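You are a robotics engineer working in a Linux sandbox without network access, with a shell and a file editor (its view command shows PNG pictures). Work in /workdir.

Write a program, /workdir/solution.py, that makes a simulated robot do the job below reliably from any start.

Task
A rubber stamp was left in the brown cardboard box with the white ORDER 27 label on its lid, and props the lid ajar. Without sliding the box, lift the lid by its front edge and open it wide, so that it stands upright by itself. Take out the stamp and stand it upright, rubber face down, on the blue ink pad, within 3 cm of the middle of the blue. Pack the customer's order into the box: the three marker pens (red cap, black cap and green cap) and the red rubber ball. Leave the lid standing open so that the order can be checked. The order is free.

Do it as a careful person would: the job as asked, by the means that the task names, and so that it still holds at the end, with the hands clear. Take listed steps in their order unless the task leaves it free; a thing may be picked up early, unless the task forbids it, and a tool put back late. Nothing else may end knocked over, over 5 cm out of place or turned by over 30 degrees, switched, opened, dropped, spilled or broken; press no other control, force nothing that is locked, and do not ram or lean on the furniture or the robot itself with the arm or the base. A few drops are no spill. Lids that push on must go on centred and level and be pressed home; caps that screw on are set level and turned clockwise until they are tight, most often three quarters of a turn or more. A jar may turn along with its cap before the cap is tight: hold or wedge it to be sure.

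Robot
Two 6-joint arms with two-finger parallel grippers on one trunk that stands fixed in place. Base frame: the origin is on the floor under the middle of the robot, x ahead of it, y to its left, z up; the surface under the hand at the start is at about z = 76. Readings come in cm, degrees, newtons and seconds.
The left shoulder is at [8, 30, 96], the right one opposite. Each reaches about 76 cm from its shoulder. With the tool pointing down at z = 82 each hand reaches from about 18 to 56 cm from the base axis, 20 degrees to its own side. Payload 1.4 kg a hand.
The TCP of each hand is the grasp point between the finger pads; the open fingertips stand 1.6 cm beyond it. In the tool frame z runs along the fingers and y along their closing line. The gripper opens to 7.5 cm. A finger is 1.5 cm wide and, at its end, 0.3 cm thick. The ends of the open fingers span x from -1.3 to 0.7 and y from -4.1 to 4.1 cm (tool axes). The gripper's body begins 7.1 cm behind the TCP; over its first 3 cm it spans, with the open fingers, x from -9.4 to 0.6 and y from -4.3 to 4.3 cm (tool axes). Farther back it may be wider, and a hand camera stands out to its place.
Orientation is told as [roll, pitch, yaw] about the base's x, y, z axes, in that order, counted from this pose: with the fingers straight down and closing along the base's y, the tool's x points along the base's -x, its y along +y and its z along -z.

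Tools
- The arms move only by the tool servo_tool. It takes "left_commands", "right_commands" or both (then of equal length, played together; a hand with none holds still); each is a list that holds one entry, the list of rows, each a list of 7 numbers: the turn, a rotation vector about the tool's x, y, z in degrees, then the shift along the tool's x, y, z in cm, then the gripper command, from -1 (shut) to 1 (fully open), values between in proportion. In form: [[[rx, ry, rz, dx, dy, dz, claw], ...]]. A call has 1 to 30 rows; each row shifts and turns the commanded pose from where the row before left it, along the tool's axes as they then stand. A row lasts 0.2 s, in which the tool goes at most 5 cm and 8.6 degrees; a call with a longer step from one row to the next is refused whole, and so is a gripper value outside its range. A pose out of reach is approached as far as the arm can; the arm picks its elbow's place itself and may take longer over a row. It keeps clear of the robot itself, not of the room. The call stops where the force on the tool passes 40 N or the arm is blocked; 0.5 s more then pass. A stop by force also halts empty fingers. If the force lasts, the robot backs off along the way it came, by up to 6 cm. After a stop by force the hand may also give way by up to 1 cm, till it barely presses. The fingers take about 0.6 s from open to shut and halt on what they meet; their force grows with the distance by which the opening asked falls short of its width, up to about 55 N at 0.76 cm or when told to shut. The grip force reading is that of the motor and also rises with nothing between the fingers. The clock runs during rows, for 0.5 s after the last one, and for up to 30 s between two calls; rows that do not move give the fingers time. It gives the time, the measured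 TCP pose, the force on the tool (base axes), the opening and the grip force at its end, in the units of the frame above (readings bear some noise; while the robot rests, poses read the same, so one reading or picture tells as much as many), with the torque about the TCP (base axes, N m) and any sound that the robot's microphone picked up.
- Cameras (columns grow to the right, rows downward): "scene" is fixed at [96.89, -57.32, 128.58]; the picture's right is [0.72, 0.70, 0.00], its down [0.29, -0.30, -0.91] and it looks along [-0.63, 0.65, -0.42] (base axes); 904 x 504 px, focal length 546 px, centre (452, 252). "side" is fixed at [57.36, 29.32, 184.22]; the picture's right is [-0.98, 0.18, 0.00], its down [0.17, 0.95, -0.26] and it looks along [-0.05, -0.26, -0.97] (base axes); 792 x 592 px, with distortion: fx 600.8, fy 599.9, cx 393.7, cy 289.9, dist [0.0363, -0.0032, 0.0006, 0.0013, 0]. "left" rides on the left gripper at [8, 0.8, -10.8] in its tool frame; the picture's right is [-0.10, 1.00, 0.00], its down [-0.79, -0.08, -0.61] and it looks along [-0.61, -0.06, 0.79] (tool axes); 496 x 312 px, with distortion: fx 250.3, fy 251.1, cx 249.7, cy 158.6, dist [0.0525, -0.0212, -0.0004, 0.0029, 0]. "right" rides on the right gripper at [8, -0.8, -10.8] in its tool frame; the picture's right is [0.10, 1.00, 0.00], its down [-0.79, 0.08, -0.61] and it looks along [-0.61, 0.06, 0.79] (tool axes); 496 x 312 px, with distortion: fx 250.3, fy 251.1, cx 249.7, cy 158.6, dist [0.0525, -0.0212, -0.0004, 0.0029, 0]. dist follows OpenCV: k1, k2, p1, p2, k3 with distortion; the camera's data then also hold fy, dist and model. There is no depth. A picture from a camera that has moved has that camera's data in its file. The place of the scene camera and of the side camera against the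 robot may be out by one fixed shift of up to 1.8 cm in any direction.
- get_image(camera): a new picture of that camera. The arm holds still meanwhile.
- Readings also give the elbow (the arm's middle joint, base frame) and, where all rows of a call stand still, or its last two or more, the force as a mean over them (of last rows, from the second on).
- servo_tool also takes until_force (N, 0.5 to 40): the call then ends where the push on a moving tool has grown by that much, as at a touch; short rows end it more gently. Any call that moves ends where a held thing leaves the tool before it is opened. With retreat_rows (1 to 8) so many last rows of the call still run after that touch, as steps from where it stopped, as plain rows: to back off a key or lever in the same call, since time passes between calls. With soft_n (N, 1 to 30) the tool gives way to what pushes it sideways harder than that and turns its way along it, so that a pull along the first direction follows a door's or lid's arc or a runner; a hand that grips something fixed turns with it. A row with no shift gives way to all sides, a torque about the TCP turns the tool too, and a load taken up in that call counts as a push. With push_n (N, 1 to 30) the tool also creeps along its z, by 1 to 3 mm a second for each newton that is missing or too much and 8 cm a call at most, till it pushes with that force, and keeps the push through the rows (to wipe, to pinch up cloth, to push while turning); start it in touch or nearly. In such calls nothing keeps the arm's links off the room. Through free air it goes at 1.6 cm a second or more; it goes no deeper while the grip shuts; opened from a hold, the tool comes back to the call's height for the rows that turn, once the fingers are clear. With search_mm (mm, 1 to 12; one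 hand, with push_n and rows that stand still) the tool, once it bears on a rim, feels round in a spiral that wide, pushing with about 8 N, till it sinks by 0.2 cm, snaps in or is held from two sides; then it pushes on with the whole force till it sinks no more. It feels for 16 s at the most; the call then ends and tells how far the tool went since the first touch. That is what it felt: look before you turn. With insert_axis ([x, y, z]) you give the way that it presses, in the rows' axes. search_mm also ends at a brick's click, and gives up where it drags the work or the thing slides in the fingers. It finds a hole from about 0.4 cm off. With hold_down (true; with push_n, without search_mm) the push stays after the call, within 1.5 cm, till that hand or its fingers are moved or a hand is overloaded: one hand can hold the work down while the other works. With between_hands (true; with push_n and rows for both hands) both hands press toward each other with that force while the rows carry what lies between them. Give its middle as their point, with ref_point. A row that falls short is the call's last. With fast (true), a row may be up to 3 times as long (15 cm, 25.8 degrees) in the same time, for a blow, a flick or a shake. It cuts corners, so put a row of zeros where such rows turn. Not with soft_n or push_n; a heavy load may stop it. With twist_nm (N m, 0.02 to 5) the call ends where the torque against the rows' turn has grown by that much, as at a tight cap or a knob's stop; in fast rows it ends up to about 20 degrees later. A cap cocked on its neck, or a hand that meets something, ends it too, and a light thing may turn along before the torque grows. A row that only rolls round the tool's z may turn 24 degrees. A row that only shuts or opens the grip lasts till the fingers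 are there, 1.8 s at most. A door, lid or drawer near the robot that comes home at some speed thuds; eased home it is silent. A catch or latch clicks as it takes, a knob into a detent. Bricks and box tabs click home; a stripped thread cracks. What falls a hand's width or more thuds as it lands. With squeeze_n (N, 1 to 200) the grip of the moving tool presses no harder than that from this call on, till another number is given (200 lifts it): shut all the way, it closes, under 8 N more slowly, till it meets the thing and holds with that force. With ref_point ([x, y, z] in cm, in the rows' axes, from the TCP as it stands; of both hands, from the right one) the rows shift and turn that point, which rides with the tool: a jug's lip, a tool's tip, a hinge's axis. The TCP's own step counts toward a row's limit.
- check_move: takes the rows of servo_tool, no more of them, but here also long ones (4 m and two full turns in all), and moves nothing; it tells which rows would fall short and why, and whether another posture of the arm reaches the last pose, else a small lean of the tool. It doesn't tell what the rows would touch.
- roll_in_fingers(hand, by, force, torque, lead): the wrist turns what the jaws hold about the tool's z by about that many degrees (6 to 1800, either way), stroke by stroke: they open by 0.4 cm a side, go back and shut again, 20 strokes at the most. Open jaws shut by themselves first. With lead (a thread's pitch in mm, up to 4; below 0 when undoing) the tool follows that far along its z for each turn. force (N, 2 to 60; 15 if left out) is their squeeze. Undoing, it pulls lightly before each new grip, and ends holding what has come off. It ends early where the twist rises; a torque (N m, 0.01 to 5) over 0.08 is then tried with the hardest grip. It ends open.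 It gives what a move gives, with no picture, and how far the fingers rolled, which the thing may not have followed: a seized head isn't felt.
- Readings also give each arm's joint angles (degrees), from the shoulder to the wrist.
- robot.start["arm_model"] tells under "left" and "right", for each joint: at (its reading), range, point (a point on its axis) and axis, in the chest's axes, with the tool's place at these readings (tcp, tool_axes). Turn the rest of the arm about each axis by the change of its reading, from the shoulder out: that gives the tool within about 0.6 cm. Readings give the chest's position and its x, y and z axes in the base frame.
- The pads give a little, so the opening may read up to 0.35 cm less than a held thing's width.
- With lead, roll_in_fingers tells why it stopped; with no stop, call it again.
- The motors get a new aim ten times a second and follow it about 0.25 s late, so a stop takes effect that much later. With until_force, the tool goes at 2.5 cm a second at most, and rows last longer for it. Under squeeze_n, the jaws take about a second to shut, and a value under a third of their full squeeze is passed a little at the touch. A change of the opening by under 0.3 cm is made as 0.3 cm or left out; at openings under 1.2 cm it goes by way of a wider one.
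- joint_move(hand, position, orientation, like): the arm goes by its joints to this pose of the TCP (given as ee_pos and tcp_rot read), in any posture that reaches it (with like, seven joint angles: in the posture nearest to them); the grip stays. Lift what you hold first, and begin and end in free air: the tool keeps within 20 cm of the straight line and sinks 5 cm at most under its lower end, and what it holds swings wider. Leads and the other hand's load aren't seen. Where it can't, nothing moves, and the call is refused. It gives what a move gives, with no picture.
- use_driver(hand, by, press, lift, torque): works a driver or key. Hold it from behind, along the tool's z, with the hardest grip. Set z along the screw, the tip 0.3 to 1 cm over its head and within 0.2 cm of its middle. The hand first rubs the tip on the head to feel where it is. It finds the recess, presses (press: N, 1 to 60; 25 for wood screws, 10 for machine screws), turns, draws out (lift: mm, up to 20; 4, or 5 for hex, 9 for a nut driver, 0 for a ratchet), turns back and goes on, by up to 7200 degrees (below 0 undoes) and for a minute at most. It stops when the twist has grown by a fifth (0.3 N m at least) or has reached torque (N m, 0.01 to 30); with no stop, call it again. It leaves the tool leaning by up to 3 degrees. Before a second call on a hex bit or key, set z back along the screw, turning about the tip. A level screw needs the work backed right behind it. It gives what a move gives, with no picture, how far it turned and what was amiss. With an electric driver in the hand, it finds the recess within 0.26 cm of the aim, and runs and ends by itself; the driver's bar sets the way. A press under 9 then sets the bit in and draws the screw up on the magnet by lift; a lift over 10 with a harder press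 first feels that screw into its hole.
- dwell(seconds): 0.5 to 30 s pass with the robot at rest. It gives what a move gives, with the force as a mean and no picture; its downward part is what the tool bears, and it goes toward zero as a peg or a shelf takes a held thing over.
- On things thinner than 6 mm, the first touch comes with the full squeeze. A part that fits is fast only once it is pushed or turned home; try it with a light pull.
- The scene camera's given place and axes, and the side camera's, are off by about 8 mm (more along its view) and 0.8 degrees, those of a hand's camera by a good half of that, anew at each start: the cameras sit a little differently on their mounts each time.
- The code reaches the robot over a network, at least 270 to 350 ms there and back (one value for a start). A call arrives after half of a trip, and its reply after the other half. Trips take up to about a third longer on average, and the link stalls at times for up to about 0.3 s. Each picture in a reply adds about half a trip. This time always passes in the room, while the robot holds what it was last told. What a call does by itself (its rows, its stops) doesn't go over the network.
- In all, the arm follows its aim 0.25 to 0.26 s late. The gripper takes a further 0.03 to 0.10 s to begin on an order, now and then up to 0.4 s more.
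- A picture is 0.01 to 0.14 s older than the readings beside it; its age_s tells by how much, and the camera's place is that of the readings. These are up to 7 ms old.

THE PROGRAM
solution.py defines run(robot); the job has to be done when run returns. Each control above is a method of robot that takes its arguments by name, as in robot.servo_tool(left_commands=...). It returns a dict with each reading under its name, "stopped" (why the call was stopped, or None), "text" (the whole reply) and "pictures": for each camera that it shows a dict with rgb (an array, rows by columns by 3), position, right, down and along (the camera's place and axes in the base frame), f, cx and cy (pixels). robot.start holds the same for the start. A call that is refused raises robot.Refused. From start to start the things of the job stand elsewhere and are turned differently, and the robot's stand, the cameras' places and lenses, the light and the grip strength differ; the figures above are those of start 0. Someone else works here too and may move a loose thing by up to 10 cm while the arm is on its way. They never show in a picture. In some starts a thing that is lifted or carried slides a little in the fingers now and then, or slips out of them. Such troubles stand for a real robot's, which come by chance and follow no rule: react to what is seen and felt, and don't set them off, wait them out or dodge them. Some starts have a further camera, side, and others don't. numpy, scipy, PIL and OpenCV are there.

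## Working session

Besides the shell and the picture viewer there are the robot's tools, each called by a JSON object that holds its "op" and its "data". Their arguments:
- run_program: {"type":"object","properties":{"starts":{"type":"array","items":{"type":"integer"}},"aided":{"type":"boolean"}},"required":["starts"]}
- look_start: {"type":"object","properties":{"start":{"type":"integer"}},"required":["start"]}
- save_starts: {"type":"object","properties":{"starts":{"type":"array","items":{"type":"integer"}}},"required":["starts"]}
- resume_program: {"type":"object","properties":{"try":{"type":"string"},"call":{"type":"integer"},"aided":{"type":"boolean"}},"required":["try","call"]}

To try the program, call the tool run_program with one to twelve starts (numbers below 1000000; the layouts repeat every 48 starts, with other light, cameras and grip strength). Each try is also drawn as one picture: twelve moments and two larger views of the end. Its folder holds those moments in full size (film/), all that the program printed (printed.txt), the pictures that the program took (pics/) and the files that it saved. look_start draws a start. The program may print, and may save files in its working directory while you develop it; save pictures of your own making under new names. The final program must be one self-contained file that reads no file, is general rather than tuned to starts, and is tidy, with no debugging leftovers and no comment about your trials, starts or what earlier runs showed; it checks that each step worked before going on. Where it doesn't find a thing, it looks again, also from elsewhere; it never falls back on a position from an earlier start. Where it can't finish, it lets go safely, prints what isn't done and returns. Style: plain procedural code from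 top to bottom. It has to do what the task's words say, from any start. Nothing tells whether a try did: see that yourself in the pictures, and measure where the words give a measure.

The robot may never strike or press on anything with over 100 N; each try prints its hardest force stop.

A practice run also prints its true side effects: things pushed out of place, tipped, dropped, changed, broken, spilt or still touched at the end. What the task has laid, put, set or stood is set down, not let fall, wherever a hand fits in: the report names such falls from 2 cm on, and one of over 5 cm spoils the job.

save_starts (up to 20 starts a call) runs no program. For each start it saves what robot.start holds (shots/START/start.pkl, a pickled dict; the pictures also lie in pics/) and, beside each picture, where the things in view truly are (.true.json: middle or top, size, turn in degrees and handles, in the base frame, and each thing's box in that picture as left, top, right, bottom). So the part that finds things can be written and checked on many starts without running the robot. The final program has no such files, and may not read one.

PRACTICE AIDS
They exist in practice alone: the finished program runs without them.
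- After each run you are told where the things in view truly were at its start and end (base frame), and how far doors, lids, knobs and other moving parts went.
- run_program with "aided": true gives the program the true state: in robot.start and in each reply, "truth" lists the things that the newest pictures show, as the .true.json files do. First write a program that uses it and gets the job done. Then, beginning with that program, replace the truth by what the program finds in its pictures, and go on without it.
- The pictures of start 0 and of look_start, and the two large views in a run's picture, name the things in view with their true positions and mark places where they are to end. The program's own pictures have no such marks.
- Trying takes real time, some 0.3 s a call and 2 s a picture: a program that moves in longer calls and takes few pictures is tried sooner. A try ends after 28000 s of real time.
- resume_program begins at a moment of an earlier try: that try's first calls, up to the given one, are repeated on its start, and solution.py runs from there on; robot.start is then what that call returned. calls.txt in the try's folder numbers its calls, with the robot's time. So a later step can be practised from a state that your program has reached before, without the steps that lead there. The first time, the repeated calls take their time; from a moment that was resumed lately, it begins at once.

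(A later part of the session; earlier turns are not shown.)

```bash
cd /workdir; ls; ls src dev; wc -l src/*.py; cat src/a_geom.py src/b_move.py
```

```text
dev
pics
runs
shots
solution.py
src
start0
dev:
D.pkl
base0.py
build.sh
closed.pkl
crop.py
e1.py
e2.py
e3.py
e4.py
err.pkl
err.py
err2.py
fing.py
fing2.py
fitbox.py
fixedT.pkl
geo.py
geo2.py
grid.py
hooks.py
lay.py
lib.py
m.png
m1.png
mont.py
replay.py
t1.py
t10.py
t2.py
t3.py
t4.py
t5.py
t6.py
t7.py
t8.py
t9.py
t_box.py
t_hook.py
t_plan.py
view.py
vis0.py

src:
a_geom.py
b_move.py
c_cam.py
d_box.py
e_calib.py
f_things.py
g_lid.py
h_plan.py
z_run.py
  152 src/a_geom.py
  218 src/b_move.py
   92 src/c_cam.py
  137 src/d_box.py
  189 src/e_calib.py
  222 src/f_things.py
  181 src/g_lid.py
  141 src/h_plan.py
   25 src/z_run.py
 1357 total
"""Open the order box, stand the stamp on the ink pad, pack three pens and a ball."""
import itertools

import cv2
import numpy as np
from scipy.ndimage import map_coordinates
from scipy.spatial.transform import Rotation

TABLE = 76.0
UP = np.array([0.0, 0.0, 1.0])
SIDE = {'right': -1, 'left': 1}
OPEN = 7.5

# What the program knows so far: the last reply, the two hands, the box and the loose things.
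S = {}


class Trouble(Exception):
    """A step did not work; the text says what was seen or felt."""


# ---------------------------------------------------------------- geometry

def unit(v):
    v = np.asarray(v, float)
    return v / np.maximum(np.linalg.norm(v, axis=-1, keepdims=True), 1e-9)


def rot(v):
    return Rotation.from_rotvec(np.array(v, float), degrees=True).as_matrix()


def rotvec(R):
    return Rotation.from_matrix(R).as_rotvec(degrees=True)


def pose(R, p):
    R, p = np.asarray(R, float), np.asarray(p, float)
    T = np.zeros(np.broadcast_shapes(R.shape[:-2], p.shape[:-1]) + (4, 4))
    T[..., :3, :3], T[..., :3, 3], T[..., 3, 3] = R, p, 1
    return T


def twist(x):
    """Pose from a rotation vector (degrees) and a shift."""
    return pose(rot(x[:3]), x[3:6])


def untwist(T):
    return np.r_[rotvec(T[:3, :3]), T[:3, 3]]


def level(x, y, yaw, z=TABLE):
    return pose(rot([0, 0, yaw]), [x, y, z])


def yaw_of(T):
    return np.degrees(np.arctan2(T[1, 0], T[0, 0]))


def inv(T):
    return np.linalg.inv(T)


def apply(T, P):
    return np.asarray(P, float) @ np.swapaxes(T[..., :3, :3], -1, -2) + (T[..., None, :3, 3] if T.ndim > 2 else T[:3, 3])


def shifted(T, d):
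    return pose(T[..., :3, :3], T[..., :3, 3] + d)


def tool_axes(heading, tilt, roll):
    """Tool leaning by tilt from straight down towards heading, then rolled about its own axis."""
    angles = np.stack(np.broadcast_arrays(heading, -np.asarray(tilt), roll), -1)
    return Rotation.from_euler('ZYZ', angles, degrees=True).as_matrix() @ np.diag([-1.0, 1.0, -1.0])


def line(A, B, step=1.0, turn=3.0):
    """Poses along the straight way from A (left out) to B."""
    v, d = rotvec(A[:3, :3].T @ B[:3, :3]), B[:3, 3] - A[:3, 3]
    n = max(1, int(np.ceil(max(np.linalg.norm(d) / step, np.linalg.norm(v) / turn))))
    t = np.arange(1, n + 1)[:, None] / n
    return pose(A[:3, :3] @ rot(t * v), A[:3, 3] + t * d)


def solve(residual, x, spread, soft, rounds=4):
    """Robust least squares with a zero-mean prior; returns x, the residuals and what the data tell about x."""
    x, prior = np.array(x, float), np.diag(1 / np.asarray(spread, float) ** 2)
    for _ in range(rounds):
        r = residual(x)
        J = np.stack([(residual(x + e) - r) / 1e-3 for e in np.eye(len(x)) * 1e-3], -1)
        step = np.zeros(len(x))
        for _ in range(4):
            Jw = J / (1 + ((r + J @ step) / soft) ** 2)[:, None]
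            step = -np.linalg.solve(Jw.T @ J + prior, Jw.T @ r + prior @ x)
        x += step
    return x, residual(x), Jw.T @ J


# ---------------------------------------------------------------- arm kinematics

UPPER_ARM, FOREARM, ELBOW_BEND, WRIST_LINK = 26.4, 25.23, np.radians(13.76), 7.4
WRIST_TO_TCP = np.array([4.40, 0.0, 16.63])
JOINT_LOW = np.array([-100.0, -60.0, 27.0, -88.0, -88.0, -118.0])
JOINT_HIGH = np.array([100.0, 110.0, 170.0, 88.0, 88.0, 118.0])
FRICTION_LAG = np.array([0.22, 0.7, 0.45, 0.38, 0.3, 0.26])


def arm_root(hand):
    return np.array([6.0, 30.0 * SIDE[hand], 96.0]) + S[hand]['base']


def joints(hand, T):
    """Six joint angles for tool poses; beyond the reach the elbow angle falls below its range."""
    R = T[..., :3, :3]
    W = T[..., :3, 3] - R @ WRIST_TO_TCP - arm_root(hand)
    swing = np.arctan2(W[..., 1], W[..., 0])
    c, s = np.cos(swing)[..., None], np.sin(swing)[..., None]
    ahead, across = c * R[..., 0, :] + s * R[..., 1, :], c * R[..., 1, :] - s * R[..., 0, :]
    pitch = (np.arctan2(ahead[..., 2], R[..., 2, 2]) + np.pi / 2) % (2 * np.pi) - np.pi / 2
    r = np.hypot(W[..., 0], W[..., 1]) - 2 - WRIST_LINK * np.sin(pitch)
    z = W[..., 2] - WRIST_LINK * np.cos(pitch)
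    fold = np.arccos(np.clip((r * r + z * z - UPPER_ARM ** 2 - FOREARM ** 2) / (2 * UPPER_ARM * FOREARM), -1, 1))
    lift = np.arctan2(r, z) - np.arctan2(FOREARM * np.sin(fold), UPPER_ARM + FOREARM * np.cos(fold))
    return np.degrees(np.stack([swing, lift, fold + ELBOW_BEND, pitch - lift - fold - ELBOW_BEND,
                                -np.arcsin(np.clip(across[..., 2], -1, 1)),
                                np.arctan2(across[..., 0], across[..., 1])], -1))


def arm_points(hand, q):
    """Elbow, wrist joint and wrist centre."""
    a = np.radians(q)
    bends = np.stack([a[..., 1], a[..., 1] + a[..., 2] - ELBOW_BEND, a[..., 1] + a[..., 2] + a[..., 3]], -1)
    links = np.array([UPPER_ARM, FOREARM, WRIST_LINK])
    r, z = 2 + np.cumsum(links * np.sin(bends), -1), np.cumsum(links * np.cos(bends), -1)
    return arm_root(hand) + np.stack([r * np.cos(a[..., :1]), r * np.sin(a[..., :1]), z], -1)


def tool_at(hand, q):
    q = np.asarray(q, float)
    R = (Rotation.from_euler('ZYX', np.stack([q[..., 0], q[..., 1:4].sum(-1), q[..., 4]], -1), degrees=True).as_matrix()
         @ rot(q[..., 5:6] * UP))
    return pose(R, arm_points(hand, q)[..., 2, :] + R @ WRIST_TO_TCP)


def slack(hand, T):
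    """Degrees left to the nearest joint limit."""
    q = joints(hand, T) - S[hand]['offset']
    return np.minimum(q - JOINT_LOW, JOINT_HIGH - q).min(-1)


# ---------------------------------------------------------------- moving the arms
# Plans use true poses. The readings differ from them by joint offsets and a shift of the arm's base,
# which are measured with the hand cameras.

def read_tool(reply, hand):
    R = Rotation.from_euler('xyz', reply[hand + '_tcp_rot'], degrees=True).as_matrix() @ np.diag([-1.0, 1.0, -1.0])
    return pose(R, reply[hand + '_ee_pos'] + S[hand]['base'])


def read_joints(hand):
    return joints(hand, read_tool(S['reply'], hand))


def where(hand):
    return tool_at(hand, read_joints(hand) + S[hand]['offset'])


def width(hand):
    return S['reply'][hand + '_width']


def rebase(hand, lean=None):
    """Take up the commanded pose afresh from the readings."""
    arm = S[hand]
    if lean is not None:
        arm['lean'] = np.full(6, lean)
    arm['goal'] = read_joints(hand)
    arm['aim'] = arm['goal'] + FRICTION_LAG * arm['lean']


def follow(hand, path, opening=None, **options):
    """Take the tool through true poses, one to a row, leading each joint by its friction; returns why it stopped."""
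    arm = S[hand]
    if opening is not None:
        arm['opening'] = opening
    claw = float(np.clip(2 * arm['opening'] / OPEN - 1, -1, 1))
    steps, lean, last, aim = [], arm['lean'], arm['goal'], tool_at(hand, arm['aim'])
    for q in joints(hand, np.asarray(path)) - arm['offset']:
        lean, last = np.clip(lean + (q - last) / 0.2, -1, 1), q
        for T in line(aim, tool_at(hand, q + FRICTION_LAG * lean), 4.5, 8.0):
            steps.append(([float(v) for v in untwist(inv(aim) @ T)] + [claw], joints(hand, T), lean, q))
            aim = T
    for first in range(0, len(steps), 30):
        chunk = steps[first:first + 30]
        S['reply'] = S['robot'].servo_tool(**{hand + '_commands': [[s[0] for s in chunk]]}, **options)
        _, arm['aim'], arm['lean'], arm['goal'] = chunk[-1]
        miss = untwist(inv(tool_at(hand, arm['goal'])) @ read_tool(S['reply'], hand))
        if S['reply']['stopped'] or np.linalg.norm(miss[3:]) > 2.5 or np.linalg.norm(miss[:3]) > 5:
            rebase(hand, 0.0)
            return S['reply']['stopped'] or 'fell short'
    return None


def eased(A, B, step, turn):
    """The straight way from A to B with a gentle start and end."""
    n = len(line(A, B, step / 1.5, turn / 1.5))
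    t = (np.arange(1, n + 1) / n)[:, None]
    t = t * t * (3 - 2 * t)
    return pose(A[:3, :3] @ rot(t * rotvec(A[:3, :3].T @ B[:3, :3])), A[:3, 3] + t * (B[:3, 3] - A[:3, 3]))


def aimed(hand):
    return tool_at(hand, S[hand]['goal'] + S[hand]['offset'])


def glide(hand, goal, step=1.2, **options):
    """Move the tool in a straight line."""
    path = eased(aimed(hand), goal, step, 4.0)
    if slack(hand, path[-1]) < -1.5 or slack(hand, path).min() < -4:
        raise Trouble('a pose is out of reach of the %s arm' % hand)
    return follow(hand, path, **options)


def settle(hand, goal, within=0.15, tries=4):
    """Correct what friction has left until the tool is at the goal; returns the remaining miss."""
    for _ in range(tries):
        miss = untwist(inv(goal) @ where(hand))
        if np.linalg.norm(miss[3:]) < within and np.linalg.norm(miss[:3]) < 1.5:
            break
        rebase(hand)
        glide(hand, goal, 0.8)
    return np.linalg.norm(where(hand)[:3, 3] - goal[:3, 3])


def set_fingers(hand, opening, **options):
    S[hand]['opening'] = opening
    row = [0.0] * 6 + [float(np.clip(2 * opening / OPEN - 1, -1, 1))]
    S['reply'] = S['robot'].servo_tool(**{hand + '_commands': [[row] * 2]}, **options)


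# ---------------------------------------------------------------- keeping clear

def gripper_balls(hand, opening):
    """The gripper and its camera as balls (x, y, z, radius) in the tool frame, the two fingertips first."""
    w = opening / 2
    balls = [(0.2, k * (w + 0.1), 1.3, 0.35) for k in (-1, 1)]
    for k in (-1, 1):
        for z, far, thick in ((0.3, -1.2, 0.5), (-0.9, -2.0, 0.8), (-2.2, -3.0, 1.2), (-3.6, -4.0, 1.7), (-5.2, -5.5, 2.3)):
            r = max(thick / 2, 0.35)
            balls += [(x, k * (w + thick / 2), z, r) for x in np.linspace(0.7 - r, far + r, int(1.2 - far / 1.3) + 1)]
        balls += [(x, k * (w + 1.3), -6.9, 1.2) for x in (-0.4, -2.4, -4.4, -6.4, -8.4)]
    balls += [(x, y, -8.2, 1.9) for x in (-1.0, -4.4, -7.8) for y in (-3.2, 0, 3.2)]
    balls += [(-4.4, 0, -12.0, 3.8), (8.4, 0.8 * SIDE[hand], -11.3, 2.1), (5, 0, -13, 1.4), (2, 0, -14, 1.4)]
    return np.array(balls)


def body_balls(hand, T, opening):
    """Centres and radii of balls that cover the gripper, the wrist and the forearm at tool poses T."""
    balls = gripper_balls(hand, opening)
    elbow, joint, centre = np.moveaxis(arm_points(hand, joints(hand, T)), -2, 0)
    normal = unit(np.cross(UP, centre - arm_root(hand)))
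    motor = centre + 5.5 * unit(np.cross(centre - joint, normal))
    arm = [centre, motor, joint] + [joint + (elbow - joint) * t for t in (0.25, 0.5, 0.75, 1)]
    return np.concatenate([apply(T, balls[:, :3]), np.stack(arm, -2)], -2), np.r_[balls[:, 3], [4.3] * len(arm)]


def block(T, middle, half, rounding=0.0):
    return inv(T @ pose(np.eye(3), middle)), np.array(half, float), rounding


def gap_to(blocks, P, radii):
    """Least distance from balls to blocks."""
    gap = np.full(P.shape[:-2], 99.0)
    for T, half, rounding in blocks:
        d = np.abs(P.reshape(-1, 3) @ T[:3, :3].T + T[:3, 3]) - half
        outside = np.maximum(d, 0)
        d = np.sqrt(np.einsum('ij,ij->i', outside, outside)) + np.minimum(np.maximum(np.maximum(d[:, 0], d[:, 1]), d[:, 2]), 0)
        gap = np.minimum(gap, (d.reshape(P.shape[:-1]) - radii).min(-1) - rounding)
    return gap


def clearance(hand, T, opening, blocks, load=None, landing=False):
    """Least distance of the arm (and of a load, given as balls in the tool frame) from the blocks and the table.

    In a landing the fingers may come near the table."""
    P, radii = body_balls(hand, T, opening)
    if load is not None:
        P, radii = np.concatenate([P, apply(T, load[:, :3])], -2), np.r_[radii, load[:, 3]]
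    leeway = 2.0 * landing * (radii < 0.7)
    return np.minimum(gap_to(blocks, P, radii), (P[..., 2] - radii + leeway).min(-1) - TABLE)


def other(hand):
    return 'left' if hand == 'right' else 'right'


def arm_blocks(hand):
    P, _ = body_balls(hand, where(hand), OPEN)
    return [block(np.eye(4), p, [4.3] * 3) for p in P[-7:]] + [block(where(hand), [-4.2, 0, -6.5], [5.2, 6, 8]),
                                                              block(where(hand), [6, 0, -12], [4.5, 2.5, 2.5])]


def robot_blocks(hand):
    """The other arm and the trunk."""
    return arm_blocks(other(hand)) + [block(np.eye(4), [2, 0, 85], [12, 40, 4.5]), block(np.eye(4), [0, 0, 110], [5, 5, 40])]


def joint_way(hand, stops, step=3.0):
    """Poses along straight lines in joint space through the stops, with a gentle start and end."""
    q = joints(hand, np.asarray(stops))
    fine = np.vstack([q[:1]] + [np.linspace(a, b, 41)[1:] for a, b in zip(q, q[1:])])
    T = tool_at(hand, fine)
    turn = np.linalg.norm(rotvec(np.swapaxes(T[:-1, :3, :3], 1, 2) @ T[1:, :3, :3]), axis=1)
    length = np.r_[0, np.cumsum(np.hypot(np.linalg.norm(np.diff(T[:, :3, 3], axis=0), axis=1) / step, turn / (2.2 * step)) + 1e-9)]
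    n = int(np.ceil(length[-1])) + 2
    pace = np.cumsum(np.minimum(np.minimum(np.arange(1, n + 1), np.arange(n, 0, -1)), 3))
    return tool_at(hand, np.stack([np.interp(pace / pace[-1] * length[-1], length, fine[:, j]) for j in range(6)], -1))


def home(hand):
    return pose(tool_axes(0, 10, 0), [32, 31 * SIDE[hand], 97])


def raised(hand, T, up, back):
    """A reachable pose higher up and nearer to the shoulder, tipped forward if the wrist needs it."""
    out = unit((T[:3, 3] - arm_root(hand)) * [1, 1, 0])
    for tip in (0, 10, 20, 30, 45):
        R = pose(rot(tip * np.cross(out, UP)) @ T[:3, :3], T[:3, 3] + up * UP - back * out)
        if slack(hand, R) > 1:
            return R
    return None


def route(hand, start, goal, blocks, load=None):
    """The shortest of a few ways that keeps clear of everything, or None."""
    opening = width(hand)
    ends = clearance(hand, np.array([start, goal]), opening, blocks, load)
    lifts = ((5, 0), (10, 0), (8, 8), (16, 4), (12, 16))
    outs, ins = ([[]] + [[T] for T in (raised(hand, end, *l) for l in lifts) if T is not None] for end in (start, goal))
    ways = [[start] + a + via + b + [goal] for a in outs for b in ins for via in ([], [home(hand)])]
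    ways.sort(key=lambda w: np.abs(np.diff(joints(hand, np.array(w)), axis=0)).max(1).sum())
    for margin in (3.5, 2.0):
        for way in ways:
            path = joint_way(hand, way, 1.5)
            near = [e - 0.4 + 0.3 * np.linalg.norm(path[:, :3, 3] - T[:3, 3], axis=1) for e, T in zip(ends, (start, goal))]
            if (clearance(hand, path, opening, blocks, load) > np.minimum(margin, np.minimum(*near))).all():
                return way
    return None


def travel(hand, goal, step=3.0):
    """Go to a pose through free air."""
    if slack(hand, goal) < -1:
        raise Trouble('a pose is out of reach of the %s arm' % hand)
    way = route(hand, aimed(hand), goal, scene_blocks() + robot_blocks(hand), load_of(hand))
    if way is None:
        raise Trouble('no clear way for the %s arm' % hand)
    must(follow(hand, joint_way(hand, way, step)))


def must(stopped):
    if stopped:
        raise Trouble('a move was stopped: %s' % stopped)


def park(hand):
    if np.abs(aimed(hand) - home(hand)).max() > 0.1:
        travel(hand, home(hand))
```

```bash
cd /workdir; cat src/c_cam.py src/d_box.py src/e_calib.py
```

```text
# ---------------------------------------------------------------- pictures

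def camera(picture):
    R = Rotation.from_matrix(np.array([picture['right'], picture['down'], picture['along']], float).T).as_matrix()
    K = np.array([[picture['f'], 0, picture['cx']], [0, picture.get('fy', picture['f']), picture['cy']], [0, 0, 1.0]])
    rgb = np.asarray(picture['rgb'])[..., :3].astype(np.float32)
    return {'T': pose(R, picture['position']), 'K': K, 'dist': np.array(picture.get('dist', np.zeros(5)), float),
            'rgb': cv2.GaussianBlur(rgb, (0, 0), 0.6), 'hidden': np.zeros(rgb.shape[:2], bool), 'hand': None}


def project(cam, P, T=None):
    """Pixels of points; T stands in for the camera's own pose."""
    Q = apply(inv(cam['T'] if T is None else T), P)
    depth = np.maximum(Q[..., 2], 1e-3)
    x, y = Q[..., 0] / depth, Q[..., 1] / depth
    k1, k2, p1, p2, k3 = cam['dist']
    r2 = np.minimum(x * x + y * y, 2.0)
    gain = 1 + r2 * (k1 + r2 * (k2 + r2 * k3))
    near = x * x + y * y < 2.0
    u = x * gain + near * (2 * p1 * x * y + p2 * (r2 + 2 * x * x))
    v = y * gain + near * (p1 * (r2 + 2 * y * y) + 2 * p2 * x * y)
    K = cam['K']
    return np.clip(np.stack([K[0, 0] * u + K[0, 2], K[1, 1] * v + K[1, 2]], -1), -5000, 5000)


def rays(cam, uv):
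    flat = cv2.undistortPoints(np.asarray(uv, float).reshape(-1, 1, 2), cam['K'], cam['dist']).reshape(-1, 2)
    return unit(np.c_[flat, np.ones(len(flat))] @ cam['T'][:3, :3].T)


def on_plane(cam, uv, z):
    d, eye = rays(cam, uv), cam['T'][:3, 3]
    return eye + d * (z - eye[2]) / np.minimum(d[:, 2:], -1e-3)


def in_view(cam, uv, margin=3):
    """Which pixels lie inside the picture and are not covered by the gripper."""
    h, w = cam['hidden'].shape
    u, v = np.round(uv[..., 0]).astype(int), np.round(uv[..., 1]).astype(int)
    inside = (u >= margin) & (u < w - margin) & (v >= margin) & (v < h - margin)
    return inside & ~cam['hidden'][v.clip(0, h - 1), u.clip(0, w - 1)]


def sample(image, uv):
    at = [uv[..., 1], uv[..., 0]]
    if image.ndim == 2:
        return map_coordinates(image, at, order=1, mode='nearest')
    return np.stack([map_coordinates(image[..., k], at, order=1, mode='nearest') for k in range(image.shape[2])], -1)


def top_view(cam, z, centre, half, cell):
    """The picture redrawn on a level plane: colours, where they are valid, and the place of each cell."""
    steps = np.arange(-half, half + cell / 2, cell)
    P = np.stack(np.broadcast_arrays(centre[0] + steps[:, None], centre[1] + steps[None, :], z), -1)
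    uv = project(cam, P)
    flat = uv.astype(np.float32)
    return cv2.remap(cam['rgb'], flat[..., 0], flat[..., 1], cv2.INTER_LINEAR), in_view(cam, uv, 1), P


def warmth(rgb):
    return (rgb[..., 0] - rgb[..., 2]) / (rgb.sum(-1) + 30)


def wire(segments, spacing):
    """Points, directions and outward normals along (start, end, normal) segments."""
    P, D, N = [], [], []
    for a, b, normal in segments:
        a, b = np.array(a, float), np.array(b, float)
        n = max(1, int(np.linalg.norm(b - a) / spacing))
        P.append(a + (b - a) * (np.arange(n)[:, None] + 0.5) / n)
        D.append(np.tile(unit(b - a), (n, 1)))
        N.append(np.tile(unit(normal), (n, 1)))
    return np.vstack(P), np.vstack(D), np.vstack(N)


def match_edges(cam, image, T, P, D, reach, least=4.0):
    """Across each model edge point, the strongest edge within reach pixels: found, pixel, normal."""
    uv = project(cam, P, T)
    along = unit(project(cam, P + 0.1 * D, T) - uv)
    normal = along[:, ::-1] * [1, -1]
    offsets = np.arange(-reach - 0.5, reach + 0.51, 0.25)
    Q = uv[:, None] + normal[:, None] * offsets[:, None]
    profile = sum(sample(image, Q + along[:, None] * e) for e in (-1.5, 0, 1.5)).reshape(len(P), len(offsets), -1) / 3
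    strength = np.linalg.norm(profile[:, 4:] - profile[:, :-4], axis=-1)
    offsets = offsets[2:-2]
    peak = (strength[:, 1:-1] >= strength[:, 2:]) & (strength[:, 1:-1] >= strength[:, :-2])
    best = 1 + (peak * strength[:, 1:-1] * np.exp(-0.5 * (offsets[1:-1] / reach) ** 2)).argmax(1)
    rows = np.arange(len(P))
    hit = uv + normal * offsets[best][:, None]
    return peak[rows, best - 1] & (strength[rows, best] > least) & in_view(cam, hit), hit, normal


# ---------------------------------------------------------------- the box and its lid
# Box frame: origin in the middle of the hinge, x from the front to the back, z up.

LID_AJAR, LID_WIDE = 7.7, 98.0
LID_TOP, LID_FRONT, LID_BACK, LID_HALF, LID_SKIRT = 6.22, -23.74, -0.62, 11.52, 12.95
LID_EDGE, LID_CORNER = np.array([-24.42, 0.0, 0.3]), np.array([-24.54, 12.5, 2.22])
LABEL_MIDDLE, LABEL_HALF = np.array([-12.16, 0.0, LID_TOP]), (2.53, 5.53)
TRAY_FRONT, TRAY_HALF, TRAY_WALL = -23.4, 10.45, 5.7


def hinge(angle):
    return pose(rot([0, angle, 0]), [0, 0, 0])


def box_wire(angle=LID_AJAR, spacing=1.2):
    """Edges of the nearly shut box in the box frame, and which of them belong to the label."""
    x, (a, b) = LABEL_MIDDLE[0], LABEL_HALF
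    label = [s for k in (-1, 1) for s in (([x - a + 0.4, k * b, LID_TOP], [x + a - 0.4, k * b, LID_TOP], UP),
                                          ([x + k * a, 0.4 - b, LID_TOP], [x + k * a, b - 0.4, LID_TOP], UP))]
    ahead = [-1, 0, 0.1]
    lid = [([LID_FRONT, -11, LID_TOP], [LID_FRONT, 11, LID_TOP], [-0.6, 0, 1]),
           ([LID_BACK, -11, LID_TOP - 0.05], [LID_BACK, 11, LID_TOP - 0.05], UP),
           (LID_EDGE - [0, 9.3, 0], LID_EDGE + [0, 9.3, 0], ahead)]
    tray = [([TRAY_FRONT, -10, 0], [TRAY_FRONT, 10, 0], [-1, 0, -0.45])]
    for k in (-1, 1):
        corner = LID_CORNER * [1, k, 1]
        lid += [([LID_FRONT + 0.5, k * LID_HALF, LID_TOP], [LID_BACK - 0.5, k * LID_HALF, LID_TOP], [0, 0.4 * k, 1]),
                ([-20, k * LID_SKIRT, 0.41], [-6, k * LID_SKIRT, 0.41], [0, k, 0.25]),
                (LID_EDGE + [0, k * 9.6, 0], corner, ahead), ([-21.7, k * LID_SKIRT, 0.41], corner, [0, k, 0.2])]
        turns = np.linspace(0, 2 * np.pi, int(9.6 / spacing) + 1)[:, None]
        hole = [-24.03, k * 3.51, 3.69] + 0.73 * (np.cos(turns) * [0.11, 0, 0.99] + np.sin(turns) * [0, 1, 0])
        lid += [(p, q, [-1, 0, -0.2]) for p, q in zip(hole, hole[1:])]
    parts, H = [wire(label, spacing / 1.5), wire(lid, spacing), wire(tray, spacing)], hinge(angle)[:3, :3]
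    P, D, N = (np.vstack([parts[0][i] @ H.T, parts[1][i] @ H.T, parts[2][i]]) for i in range(3))
    return P, D, N, np.arange(len(P)) < len(parts[0][0])


def seen_wire(cam, T, B, model):
    P, D, N, special = model
    P, D, N = apply(B, P), D @ B[:3, :3].T, N @ B[:3, :3].T
    facing = (unit(T[:3, 3] - P) * N).sum(1) > 0.08
    facing &= apply(inv(T), P)[:, 2] > 4
    return P[facing], D[facing], special[facing]


def align(cam, B, model, turn, shift):
    """Coarse search for the camera pose that lays the model's edges on those of the picture."""
    grey = cv2.GaussianBlur(np.log(cam['rgb'][..., 0] + 25), (0, 0), 1.5)
    gx, gy = (cv2.Sobel(grey, cv2.CV_32F, i, 1 - i) / 8 for i in (1, 0))
    P, D, _ = seen_wire(cam, cam['T'], B, model)
    f, distance = cam['K'][0, 0], np.linalg.norm(P.mean(0) - cam['T'][:3, 3])
    span = 2 * int(min(24, f * (np.radians(turn) + shift / distance) / 2 + 1))
    moves = np.stack(np.meshgrid(*[np.arange(-span, span + 1, 2)] * 2), -1).reshape(-1, 1, 2)
    best = (-np.inf, None)
    for roll, ahead in itertools.product(np.arange(-int(turn / 1.5), int(turn / 1.5) + 1) * 1.5, (-0.5, 0, 0.5)):
        T = cam['T'] @ twist(np.array([0, 0, roll, 0, 0, ahead * shift]))
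        uv = project(cam, P, T)
        d = unit(project(cam, P + 0.1 * D, T) - uv)
        Q = np.round(uv + moves).astype(int)
        u, v = Q[..., 0].clip(0, grey.shape[1] - 1), Q[..., 1].clip(0, grey.shape[0] - 1)
        across = np.minimum(np.abs(gx[v, u] * d[:, 1] - gy[v, u] * d[:, 0]), 0.04)
        along = np.minimum(np.abs(gx[v, u] * d[:, 0] + gy[v, u] * d[:, 1]), 0.04)
        score = ((across - 0.5 * along) * in_view(cam, Q)).sum(1)
        if score.max() > best[0]:
            best = (score.max(), uv + moves[score.argmax()])
    ok = in_view(cam, best[1])
    if ok.sum() < 10:
        return np.zeros(6)
    return solve(lambda x: (project(cam, P[ok], cam['T'] @ twist(x)) - best[1][ok]).ravel() / 6,
                 np.zeros(6), [turn / 2] * 3 + [shift / 2] * 3, 3, 3)[0]


def fit_box(cam, B, model, turn, shift):
    """Camera pose at which the box at B fits the picture; turn and shift are the largest errors expected."""
    x = align(cam, B, model, turn, shift)
    warm = 2 * (cam['rgb'][..., 0] - cam['rgb'][..., 2])
    for reach in (5, 4, 3, 2, 1.5):
        T = cam['T'] @ twist(x)
        P, D, special = seen_wire(cam, T, B, model)
        shown = in_view(cam, project(cam, P, T))
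        if shown.sum() < 20:
            return None
        P, D, special = P[shown], D[shown], special[shown]
        ok, hit, normal = match_edges(cam, cam['rgb'], T, P, D, reach)
        if special.any():
            ok[special], hit[special], _ = match_edges(cam, warm, T, P[special], D[special], reach)
        x, r, H = solve(lambda x: ((project(cam, P, cam['T'] @ twist(x)) - hit) * normal).sum(1) * ok / 0.8,
                        x, [turn / 2] * 3 + [shift / 2] * 3, reach / 2.5, 2)
    good = ok & (np.abs(r) < 1.1)
    return {'T': cam['T'] @ twist(x), 'info': H, 'count': good.sum(), 'share': good.mean()}


def label_spots(cam):
    """Places and turns of pale patches of the label's size on brown card, best first."""
    cell, spots = 0.4, []
    rgb, valid, P = top_view(cam, TABLE + 7.8, (55, 0), 72, cell)
    warm, grey = (warmth(rgb) * valid).astype(np.float32), np.log(rgb.mean(-1) + 20)
    busy = np.abs(grey - cv2.GaussianBlur(grey, (0, 0), 3))
    u, v = np.mgrid[-28:29, -28:29] * cell
    for yaw in np.radians(np.arange(-90, 90, 10)):
        a, b = np.abs(u * np.cos(yaw) + v * np.sin(yaw)), np.abs(v * np.cos(yaw) - u * np.sin(yaw))
        inner = (a < LABEL_HALF[0]) & (b < LABEL_HALF[1])
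        ring = (a < LABEL_HALF[0] + 3.5) & (b < LABEL_HALF[1] + 3) & ((a > LABEL_HALF[0] + 0.7) | (b > LABEL_HALF[1] + 0.7))

        def mean(image, mask):
            return cv2.filter2D(image, -1, (mask / mask.sum()).astype(np.float32))
        around = mean(warm, ring)
        score = around - mean(warm, inner) - 1.5 * np.sqrt(np.maximum(mean(warm * warm, ring) - around ** 2, 0))
        score *= (mean(busy, inner) > 0.04) & (mean(grey, inner) > mean(grey, ring) - 0.4) & valid
        for i, j in np.argwhere((score > 0.004) & (score == cv2.dilate(score, np.ones((15, 15))))):
            spots.append((score[i, j], P[i, j], np.degrees(yaw)))
    kept = []
    for _, p, yaw in sorted(spots, key=lambda s: -s[0]):
        if all(np.linalg.norm(p - other) > 6 for other, _ in kept):
            kept.append((p, yaw))
    return kept[:3]


def box_fits(fit):
    return fit is not None and fit['count'] > 50 and fit['share'] > 0.75


def spot_box(cam):
    """The labelled box in one picture, its front towards the robot: the fit and the box frame it refers to."""
    found, model = [], box_wire()
    for p, yaw in label_spots(cam):
        yaw += 180 * (level(0, 0, yaw)[:3, 0] @ p < 0)
        for extra in (0, -5, 5):
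            B = level(0, 0, yaw + extra, TABLE + 0.1)
            B[:2, 3] = (p - apply(B @ hinge(LID_AJAR), LABEL_MIDDLE))[:2]
            fit = fit_box(cam, B, model, *((8, 4) if cam['hand'] else (3, 4)))
            if box_fits(fit):
                found.append((fit, B))
                break
    return max(found, key=lambda f: f[0]['count'], default=(None, None))


# ---------------------------------------------------------------- calibrating cameras and arms on the box

MOUNT_SPREAD = np.array([0.35] * 3 + [0.35] * 3)
OFFSET_USUAL = np.array([0.0, 0.5, 0.0, 0.5, 0.0, 0.0])
OFFSET_SPREAD = np.array([0.8, 0.7, 0.7, 3.5, 2.0, 2.5])
BASE_SPREAD = {'right': [0.2, 0.1, 0.1], 'left': [1.5, 0.6, 0.3]}
FIXED_SPREAD = np.array([0.45] * 3 + [1.0] * 3)
VIEW_NOISE = np.array([0.2] * 3 + [0.12] * 3)


def finger_wire():
    """Outline of the open fingers as their camera sees it, in the tool frame."""
    segments = []
    for k in (-1, 1):
        def at(x, y, z):
            return [x, k * (OPEN / 2 + y), z]
        segments += [(at(0.62, 0.22, 1.3), at(0.52, 0.71, -0.9), UP), (at(0.52, 0.86, -1.5), at(0.65, 2.22, -5.1), UP),
                     (at(-0.7, 0, 1.2), at(-4.19, 0.2, -2.6), UP)] + [(at(0.3, 0, 1.69), at(0.3, 0.3, 1.69), UP)] * 3
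    return wire(segments, 0.42)[:2]


def fit_mount(hand):
    """How the camera sits on its gripper, from the fingers in the mean of the pictures taken so far."""
    arm = S[hand]
    cam = dict(arm['lens'], T=arm['seat'])
    image = 60 * np.log(np.mean(arm['pictures'], 0) + 20)
    grey = cv2.GaussianBlur(image.mean(-1), (0, 0), 1.2)
    gx, gy = (cv2.Sobel(grey, cv2.CV_32F, i, 1 - i) / 8 for i in (1, 0))
    P, D = finger_wire()
    d = unit(project(cam, P + 0.1 * D) - project(cam, P))
    shifts = np.stack(np.meshgrid(*[np.arange(-1, 1.01, 0.1)] * 2, np.arange(-1.35, 1.36, 0.15)), -1).reshape(-1, 3)
    uv = project(cam, P, cam['T'] @ pose(np.eye(3), shifts))
    score = np.minimum(np.abs(sample(gx, uv) * d[:, 1] - sample(gy, uv) * d[:, 0]), 4).sum(1)
    x = np.r_[0, 0, 0, shifts[score.argmax()]]
    for reach in (3, 2, 1.5):
        ok, hit, normal = match_edges(cam, image, cam['T'] @ twist(x), P, D, reach, 2)
        x, _, H = solve(lambda x: ((project(cam, P, cam['T'] @ twist(x)) - hit) * normal).sum(1) * ok / 0.8,
                        x, MOUNT_SPREAD, 1.2, 2)
    arm['mount'] = x
    arm['fingers'] = x, np.linalg.cholesky(H + np.diag(MOUNT_SPREAD ** -2)).T


def eye(hand):
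    """The hand camera's pose in the tool frame."""
    return S[hand]['seat'] @ twist(S[hand]['mount'])


def gripper_mask(hand, opening):
    cam = dict(S[hand]['lens'], T=eye(hand))
    mask = np.zeros(cam['hidden'].shape, np.uint8)
    outline = np.array([(-7, 0, -6), (-0.4, 0, 1.7), (0.7, 0.1, 1.7), (0.55, 0.8, -1.2), (0.7, 2.35, -5.4),
                        (0.7, 2.35, -6.6), (-6, 2.35, -9)])
    w = opening / 2 + 2.35
    shapes = [(outline + [0, opening / 2, 0]) * [1, k, 1] for k in (-1, 1)]
    shapes.append([(0.7, -max(w, 4), -6.3), (0.7, max(w, 4), -6.3), (0.7, 5, -8.5), (0.7, -5, -8.5)])
    for shape in shapes:
        cv2.fillPoly(mask, [np.round(project(cam, shape)).astype(np.int32)], 1)
    return cv2.dilate(mask, cv2.getStructuringElement(cv2.MORPH_ELLIPSE, (9, 9))) > 0


def seen_through(name, picture):
    """A picture with the best known pose of its camera."""
    cam = camera(picture)
    cam['name'], cam['given'] = name, cam['T']
    if name in SIDE:
        cam['hand'], cam['q'] = name, joints(name, shifted(cam['T'], S[name]['base']) @ inv(S[name]['seat']))
        cam['hidden'] = gripper_mask(name, width(name))
    cam['T'] = true_camera(cam)
    return cam


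def true_camera(cam):
    if cam['hand']:
        return tool_at(cam['hand'], cam['q'] + S[cam['hand']]['offset']) @ eye(cam['hand'])
    return cam['given'] @ twist(S['fixed'][cam['name']])


def look(name):
    return seen_through(name, S['robot'].get_image(camera=name)['pictures'][name])


def note_view(cam, fit, B):
    """Keep a fitted picture of the box as a measurement of its camera against the box."""
    spread = np.linalg.inv(fit['info'] / 3 + 1e-3 * np.eye(6)) + np.diag(VIEW_NOISE ** 2) * bool(cam['hand'])
    S['views'].append((cam, inv(fit['T']) @ B, np.linalg.cholesky(np.linalg.inv(spread)).T))


def adjust():
    """Solve all views together for the box's place and the errors of arms and cameras; returns each view's misfit."""
    names, B = list(S['fixed']), S['box']

    def residual(x):
        S['box'] = level(B[0, 3] + x[0], B[1, 3] + x[1], yaw_of(B) + x[2], TABLE + 0.1 + x[3])
        out = []
        for hand, part in zip(SIDE, x[4:34].reshape(2, 15).copy()):
            arm = S[hand]
            arm['offset'], arm['base'], arm['mount'] = part[:6] + OFFSET_USUAL, part[6:9], part[9:]
            out.append(arm['fingers'][1] @ (arm['mount'] - arm['fingers'][0]))
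        S['fixed'] = dict(zip(names, x[34:].reshape(-1, 6).copy()))
        out += [W @ untwist(G @ inv(S['box']) @ true_camera(cam)) for cam, G, W in S['views']]
        return np.concatenate(out)
    x = np.concatenate([np.zeros(4)] + [np.r_[S[h]['offset'] - OFFSET_USUAL, S[h]['base'], S[h]['mount']] for h in SIDE]
                       + [S['fixed'][name] for name in names])
    spread = np.concatenate([[30, 30, 30, 0.05]] + [np.r_[OFFSET_SPREAD, BASE_SPREAD[h], [9] * 6] for h in SIDE]
                            + [FIXED_SPREAD] * len(names))
    _, r, _ = solve(residual, x, spread, 2.5, 3)
    return np.linalg.norm(r[12:].reshape(-1, 6), axis=1)


def viewpoints(hand, target, points, distances, tilts=(0, 70), count=6000):
    """Reachable, clear tool poses whose camera looks at the target, with the share of the points each one shows."""
    pick = np.random.default_rng(1)
    towards = target - arm_root(hand)
    heading = np.degrees(np.arctan2(towards[1], towards[0])) + pick.uniform(-55, 55, count)
    R = tool_axes(heading, pick.uniform(*tilts, count), pick.uniform(-110, 110, count))
    sight = unit(np.c_[pick.uniform(-0.12, 0.12, count), pick.uniform(-0.36, -0.1, count), np.ones(count)])
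    T = pose(R, target - (R @ apply(eye(hand), sight * pick.uniform(*distances, (count, 1)))[..., None])[..., 0])
    T = T[(slack(hand, T) > 6) & (T[:, 2, 3] < TABLE + 36)]
    if len(T):
        T = T[clearance(hand, T, OPEN, scene_blocks() + robot_blocks(hand)) > 5]
    if not len(T):
        return T, np.zeros(0)
    cam = dict(S[hand]['lens'], hidden=gripper_mask(hand, OPEN))
    return T, in_view(cam, project(cam, points, T @ eye(hand))).mean(1)


def calibrate(hand, wanted=6):
    """Look at the box from several postures, as different as can be, and adjust after each."""
    model, taken, good = box_wire(), [], 0
    for _ in range(wanted + 5):
        B = S['box']
        middle = apply(B, [-14, 0, 7])
        far = max(0.0, np.linalg.norm((middle - arm_root(hand))[:2]) - 62)
        T, shown = viewpoints(hand, middle, apply(B, model[0]), (26 + far / 2, 38 + far))
        if not len(T) or good >= wanted:
            break
        q = joints(hand, T)
        steep = unit((T @ eye(hand))[:, :3, 3] - middle) @ (B @ hinge(LID_AJAR))[:3, 2]
        scale = [1, 1, 1, 1, 1, 0.6]
        novelty = np.min([np.linalg.norm((q - t) * scale, axis=1) for t in taken], 0) if taken else -np.abs(q[:, 5]) / 5
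        best = np.argmax(np.minimum(novelty, 55) + 150 * np.minimum(shown, 0.92) + 150 * np.minimum(steep, 0.45)
                         - np.abs(q - read_joints(hand)).max(1) / 12)
        taken.append(q[best])
        travel(hand, T[best])
        cam = look(hand)
        S[hand]['pictures'].append(cam['rgb'])
        fit = fit_box(cam, B, model, *((10, 4) if good == 0 else (4, 2)))
        if not box_fits(fit):
            fit, B = spot_box(cam)
        if fit:
            note_view(cam, fit, B)
            fit_mount(hand)
            misfit = adjust()
            dbg('view', hand, fit['count'], round(fit['share'], 2), misfit.round(1))
            if good >= 2 and misfit.max() > 6:
                del S['views'][misfit.argmax()]
                adjust()
            good = sum(view[0]['hand'] == hand for view in S['views'])
    dbg(hand, S[hand]['offset'], S[hand]['base'], S[hand]['mount'], S['box'][:3, 3], yaw_of(S['box']))
    if good < 3:
        raise Trouble('the %s hand camera does not make out the box' % hand)


def find_box():
    """Find the box in the fixed cameras, failing that by looking round with the hand cameras."""
    def pictures():
        for name in S['fixed']:
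            yield seen_through(name, S['robot'].start['pictures'][name])
        if S['views']:
            return
        for hand in SIDE:
            travel(hand, home(hand))
        for name in S['fixed']:
            yield look(name)
        for swing, hand in itertools.product((25, 0, -25), SIDE):
            if not S['views']:
                travel(hand, tool_at(hand, [-SIDE[hand] * swing, 0, 90, 60, 0, 0]))
                yield look(hand)
                travel(hand, home(hand))
    for cam in pictures():
        fit, B = spot_box(cam)
        if fit:
            S['box'] = B
            note_view(cam, fit, B)
            adjust()
    if not S['views']:
        raise Trouble('the box with the label is not to be seen')
```

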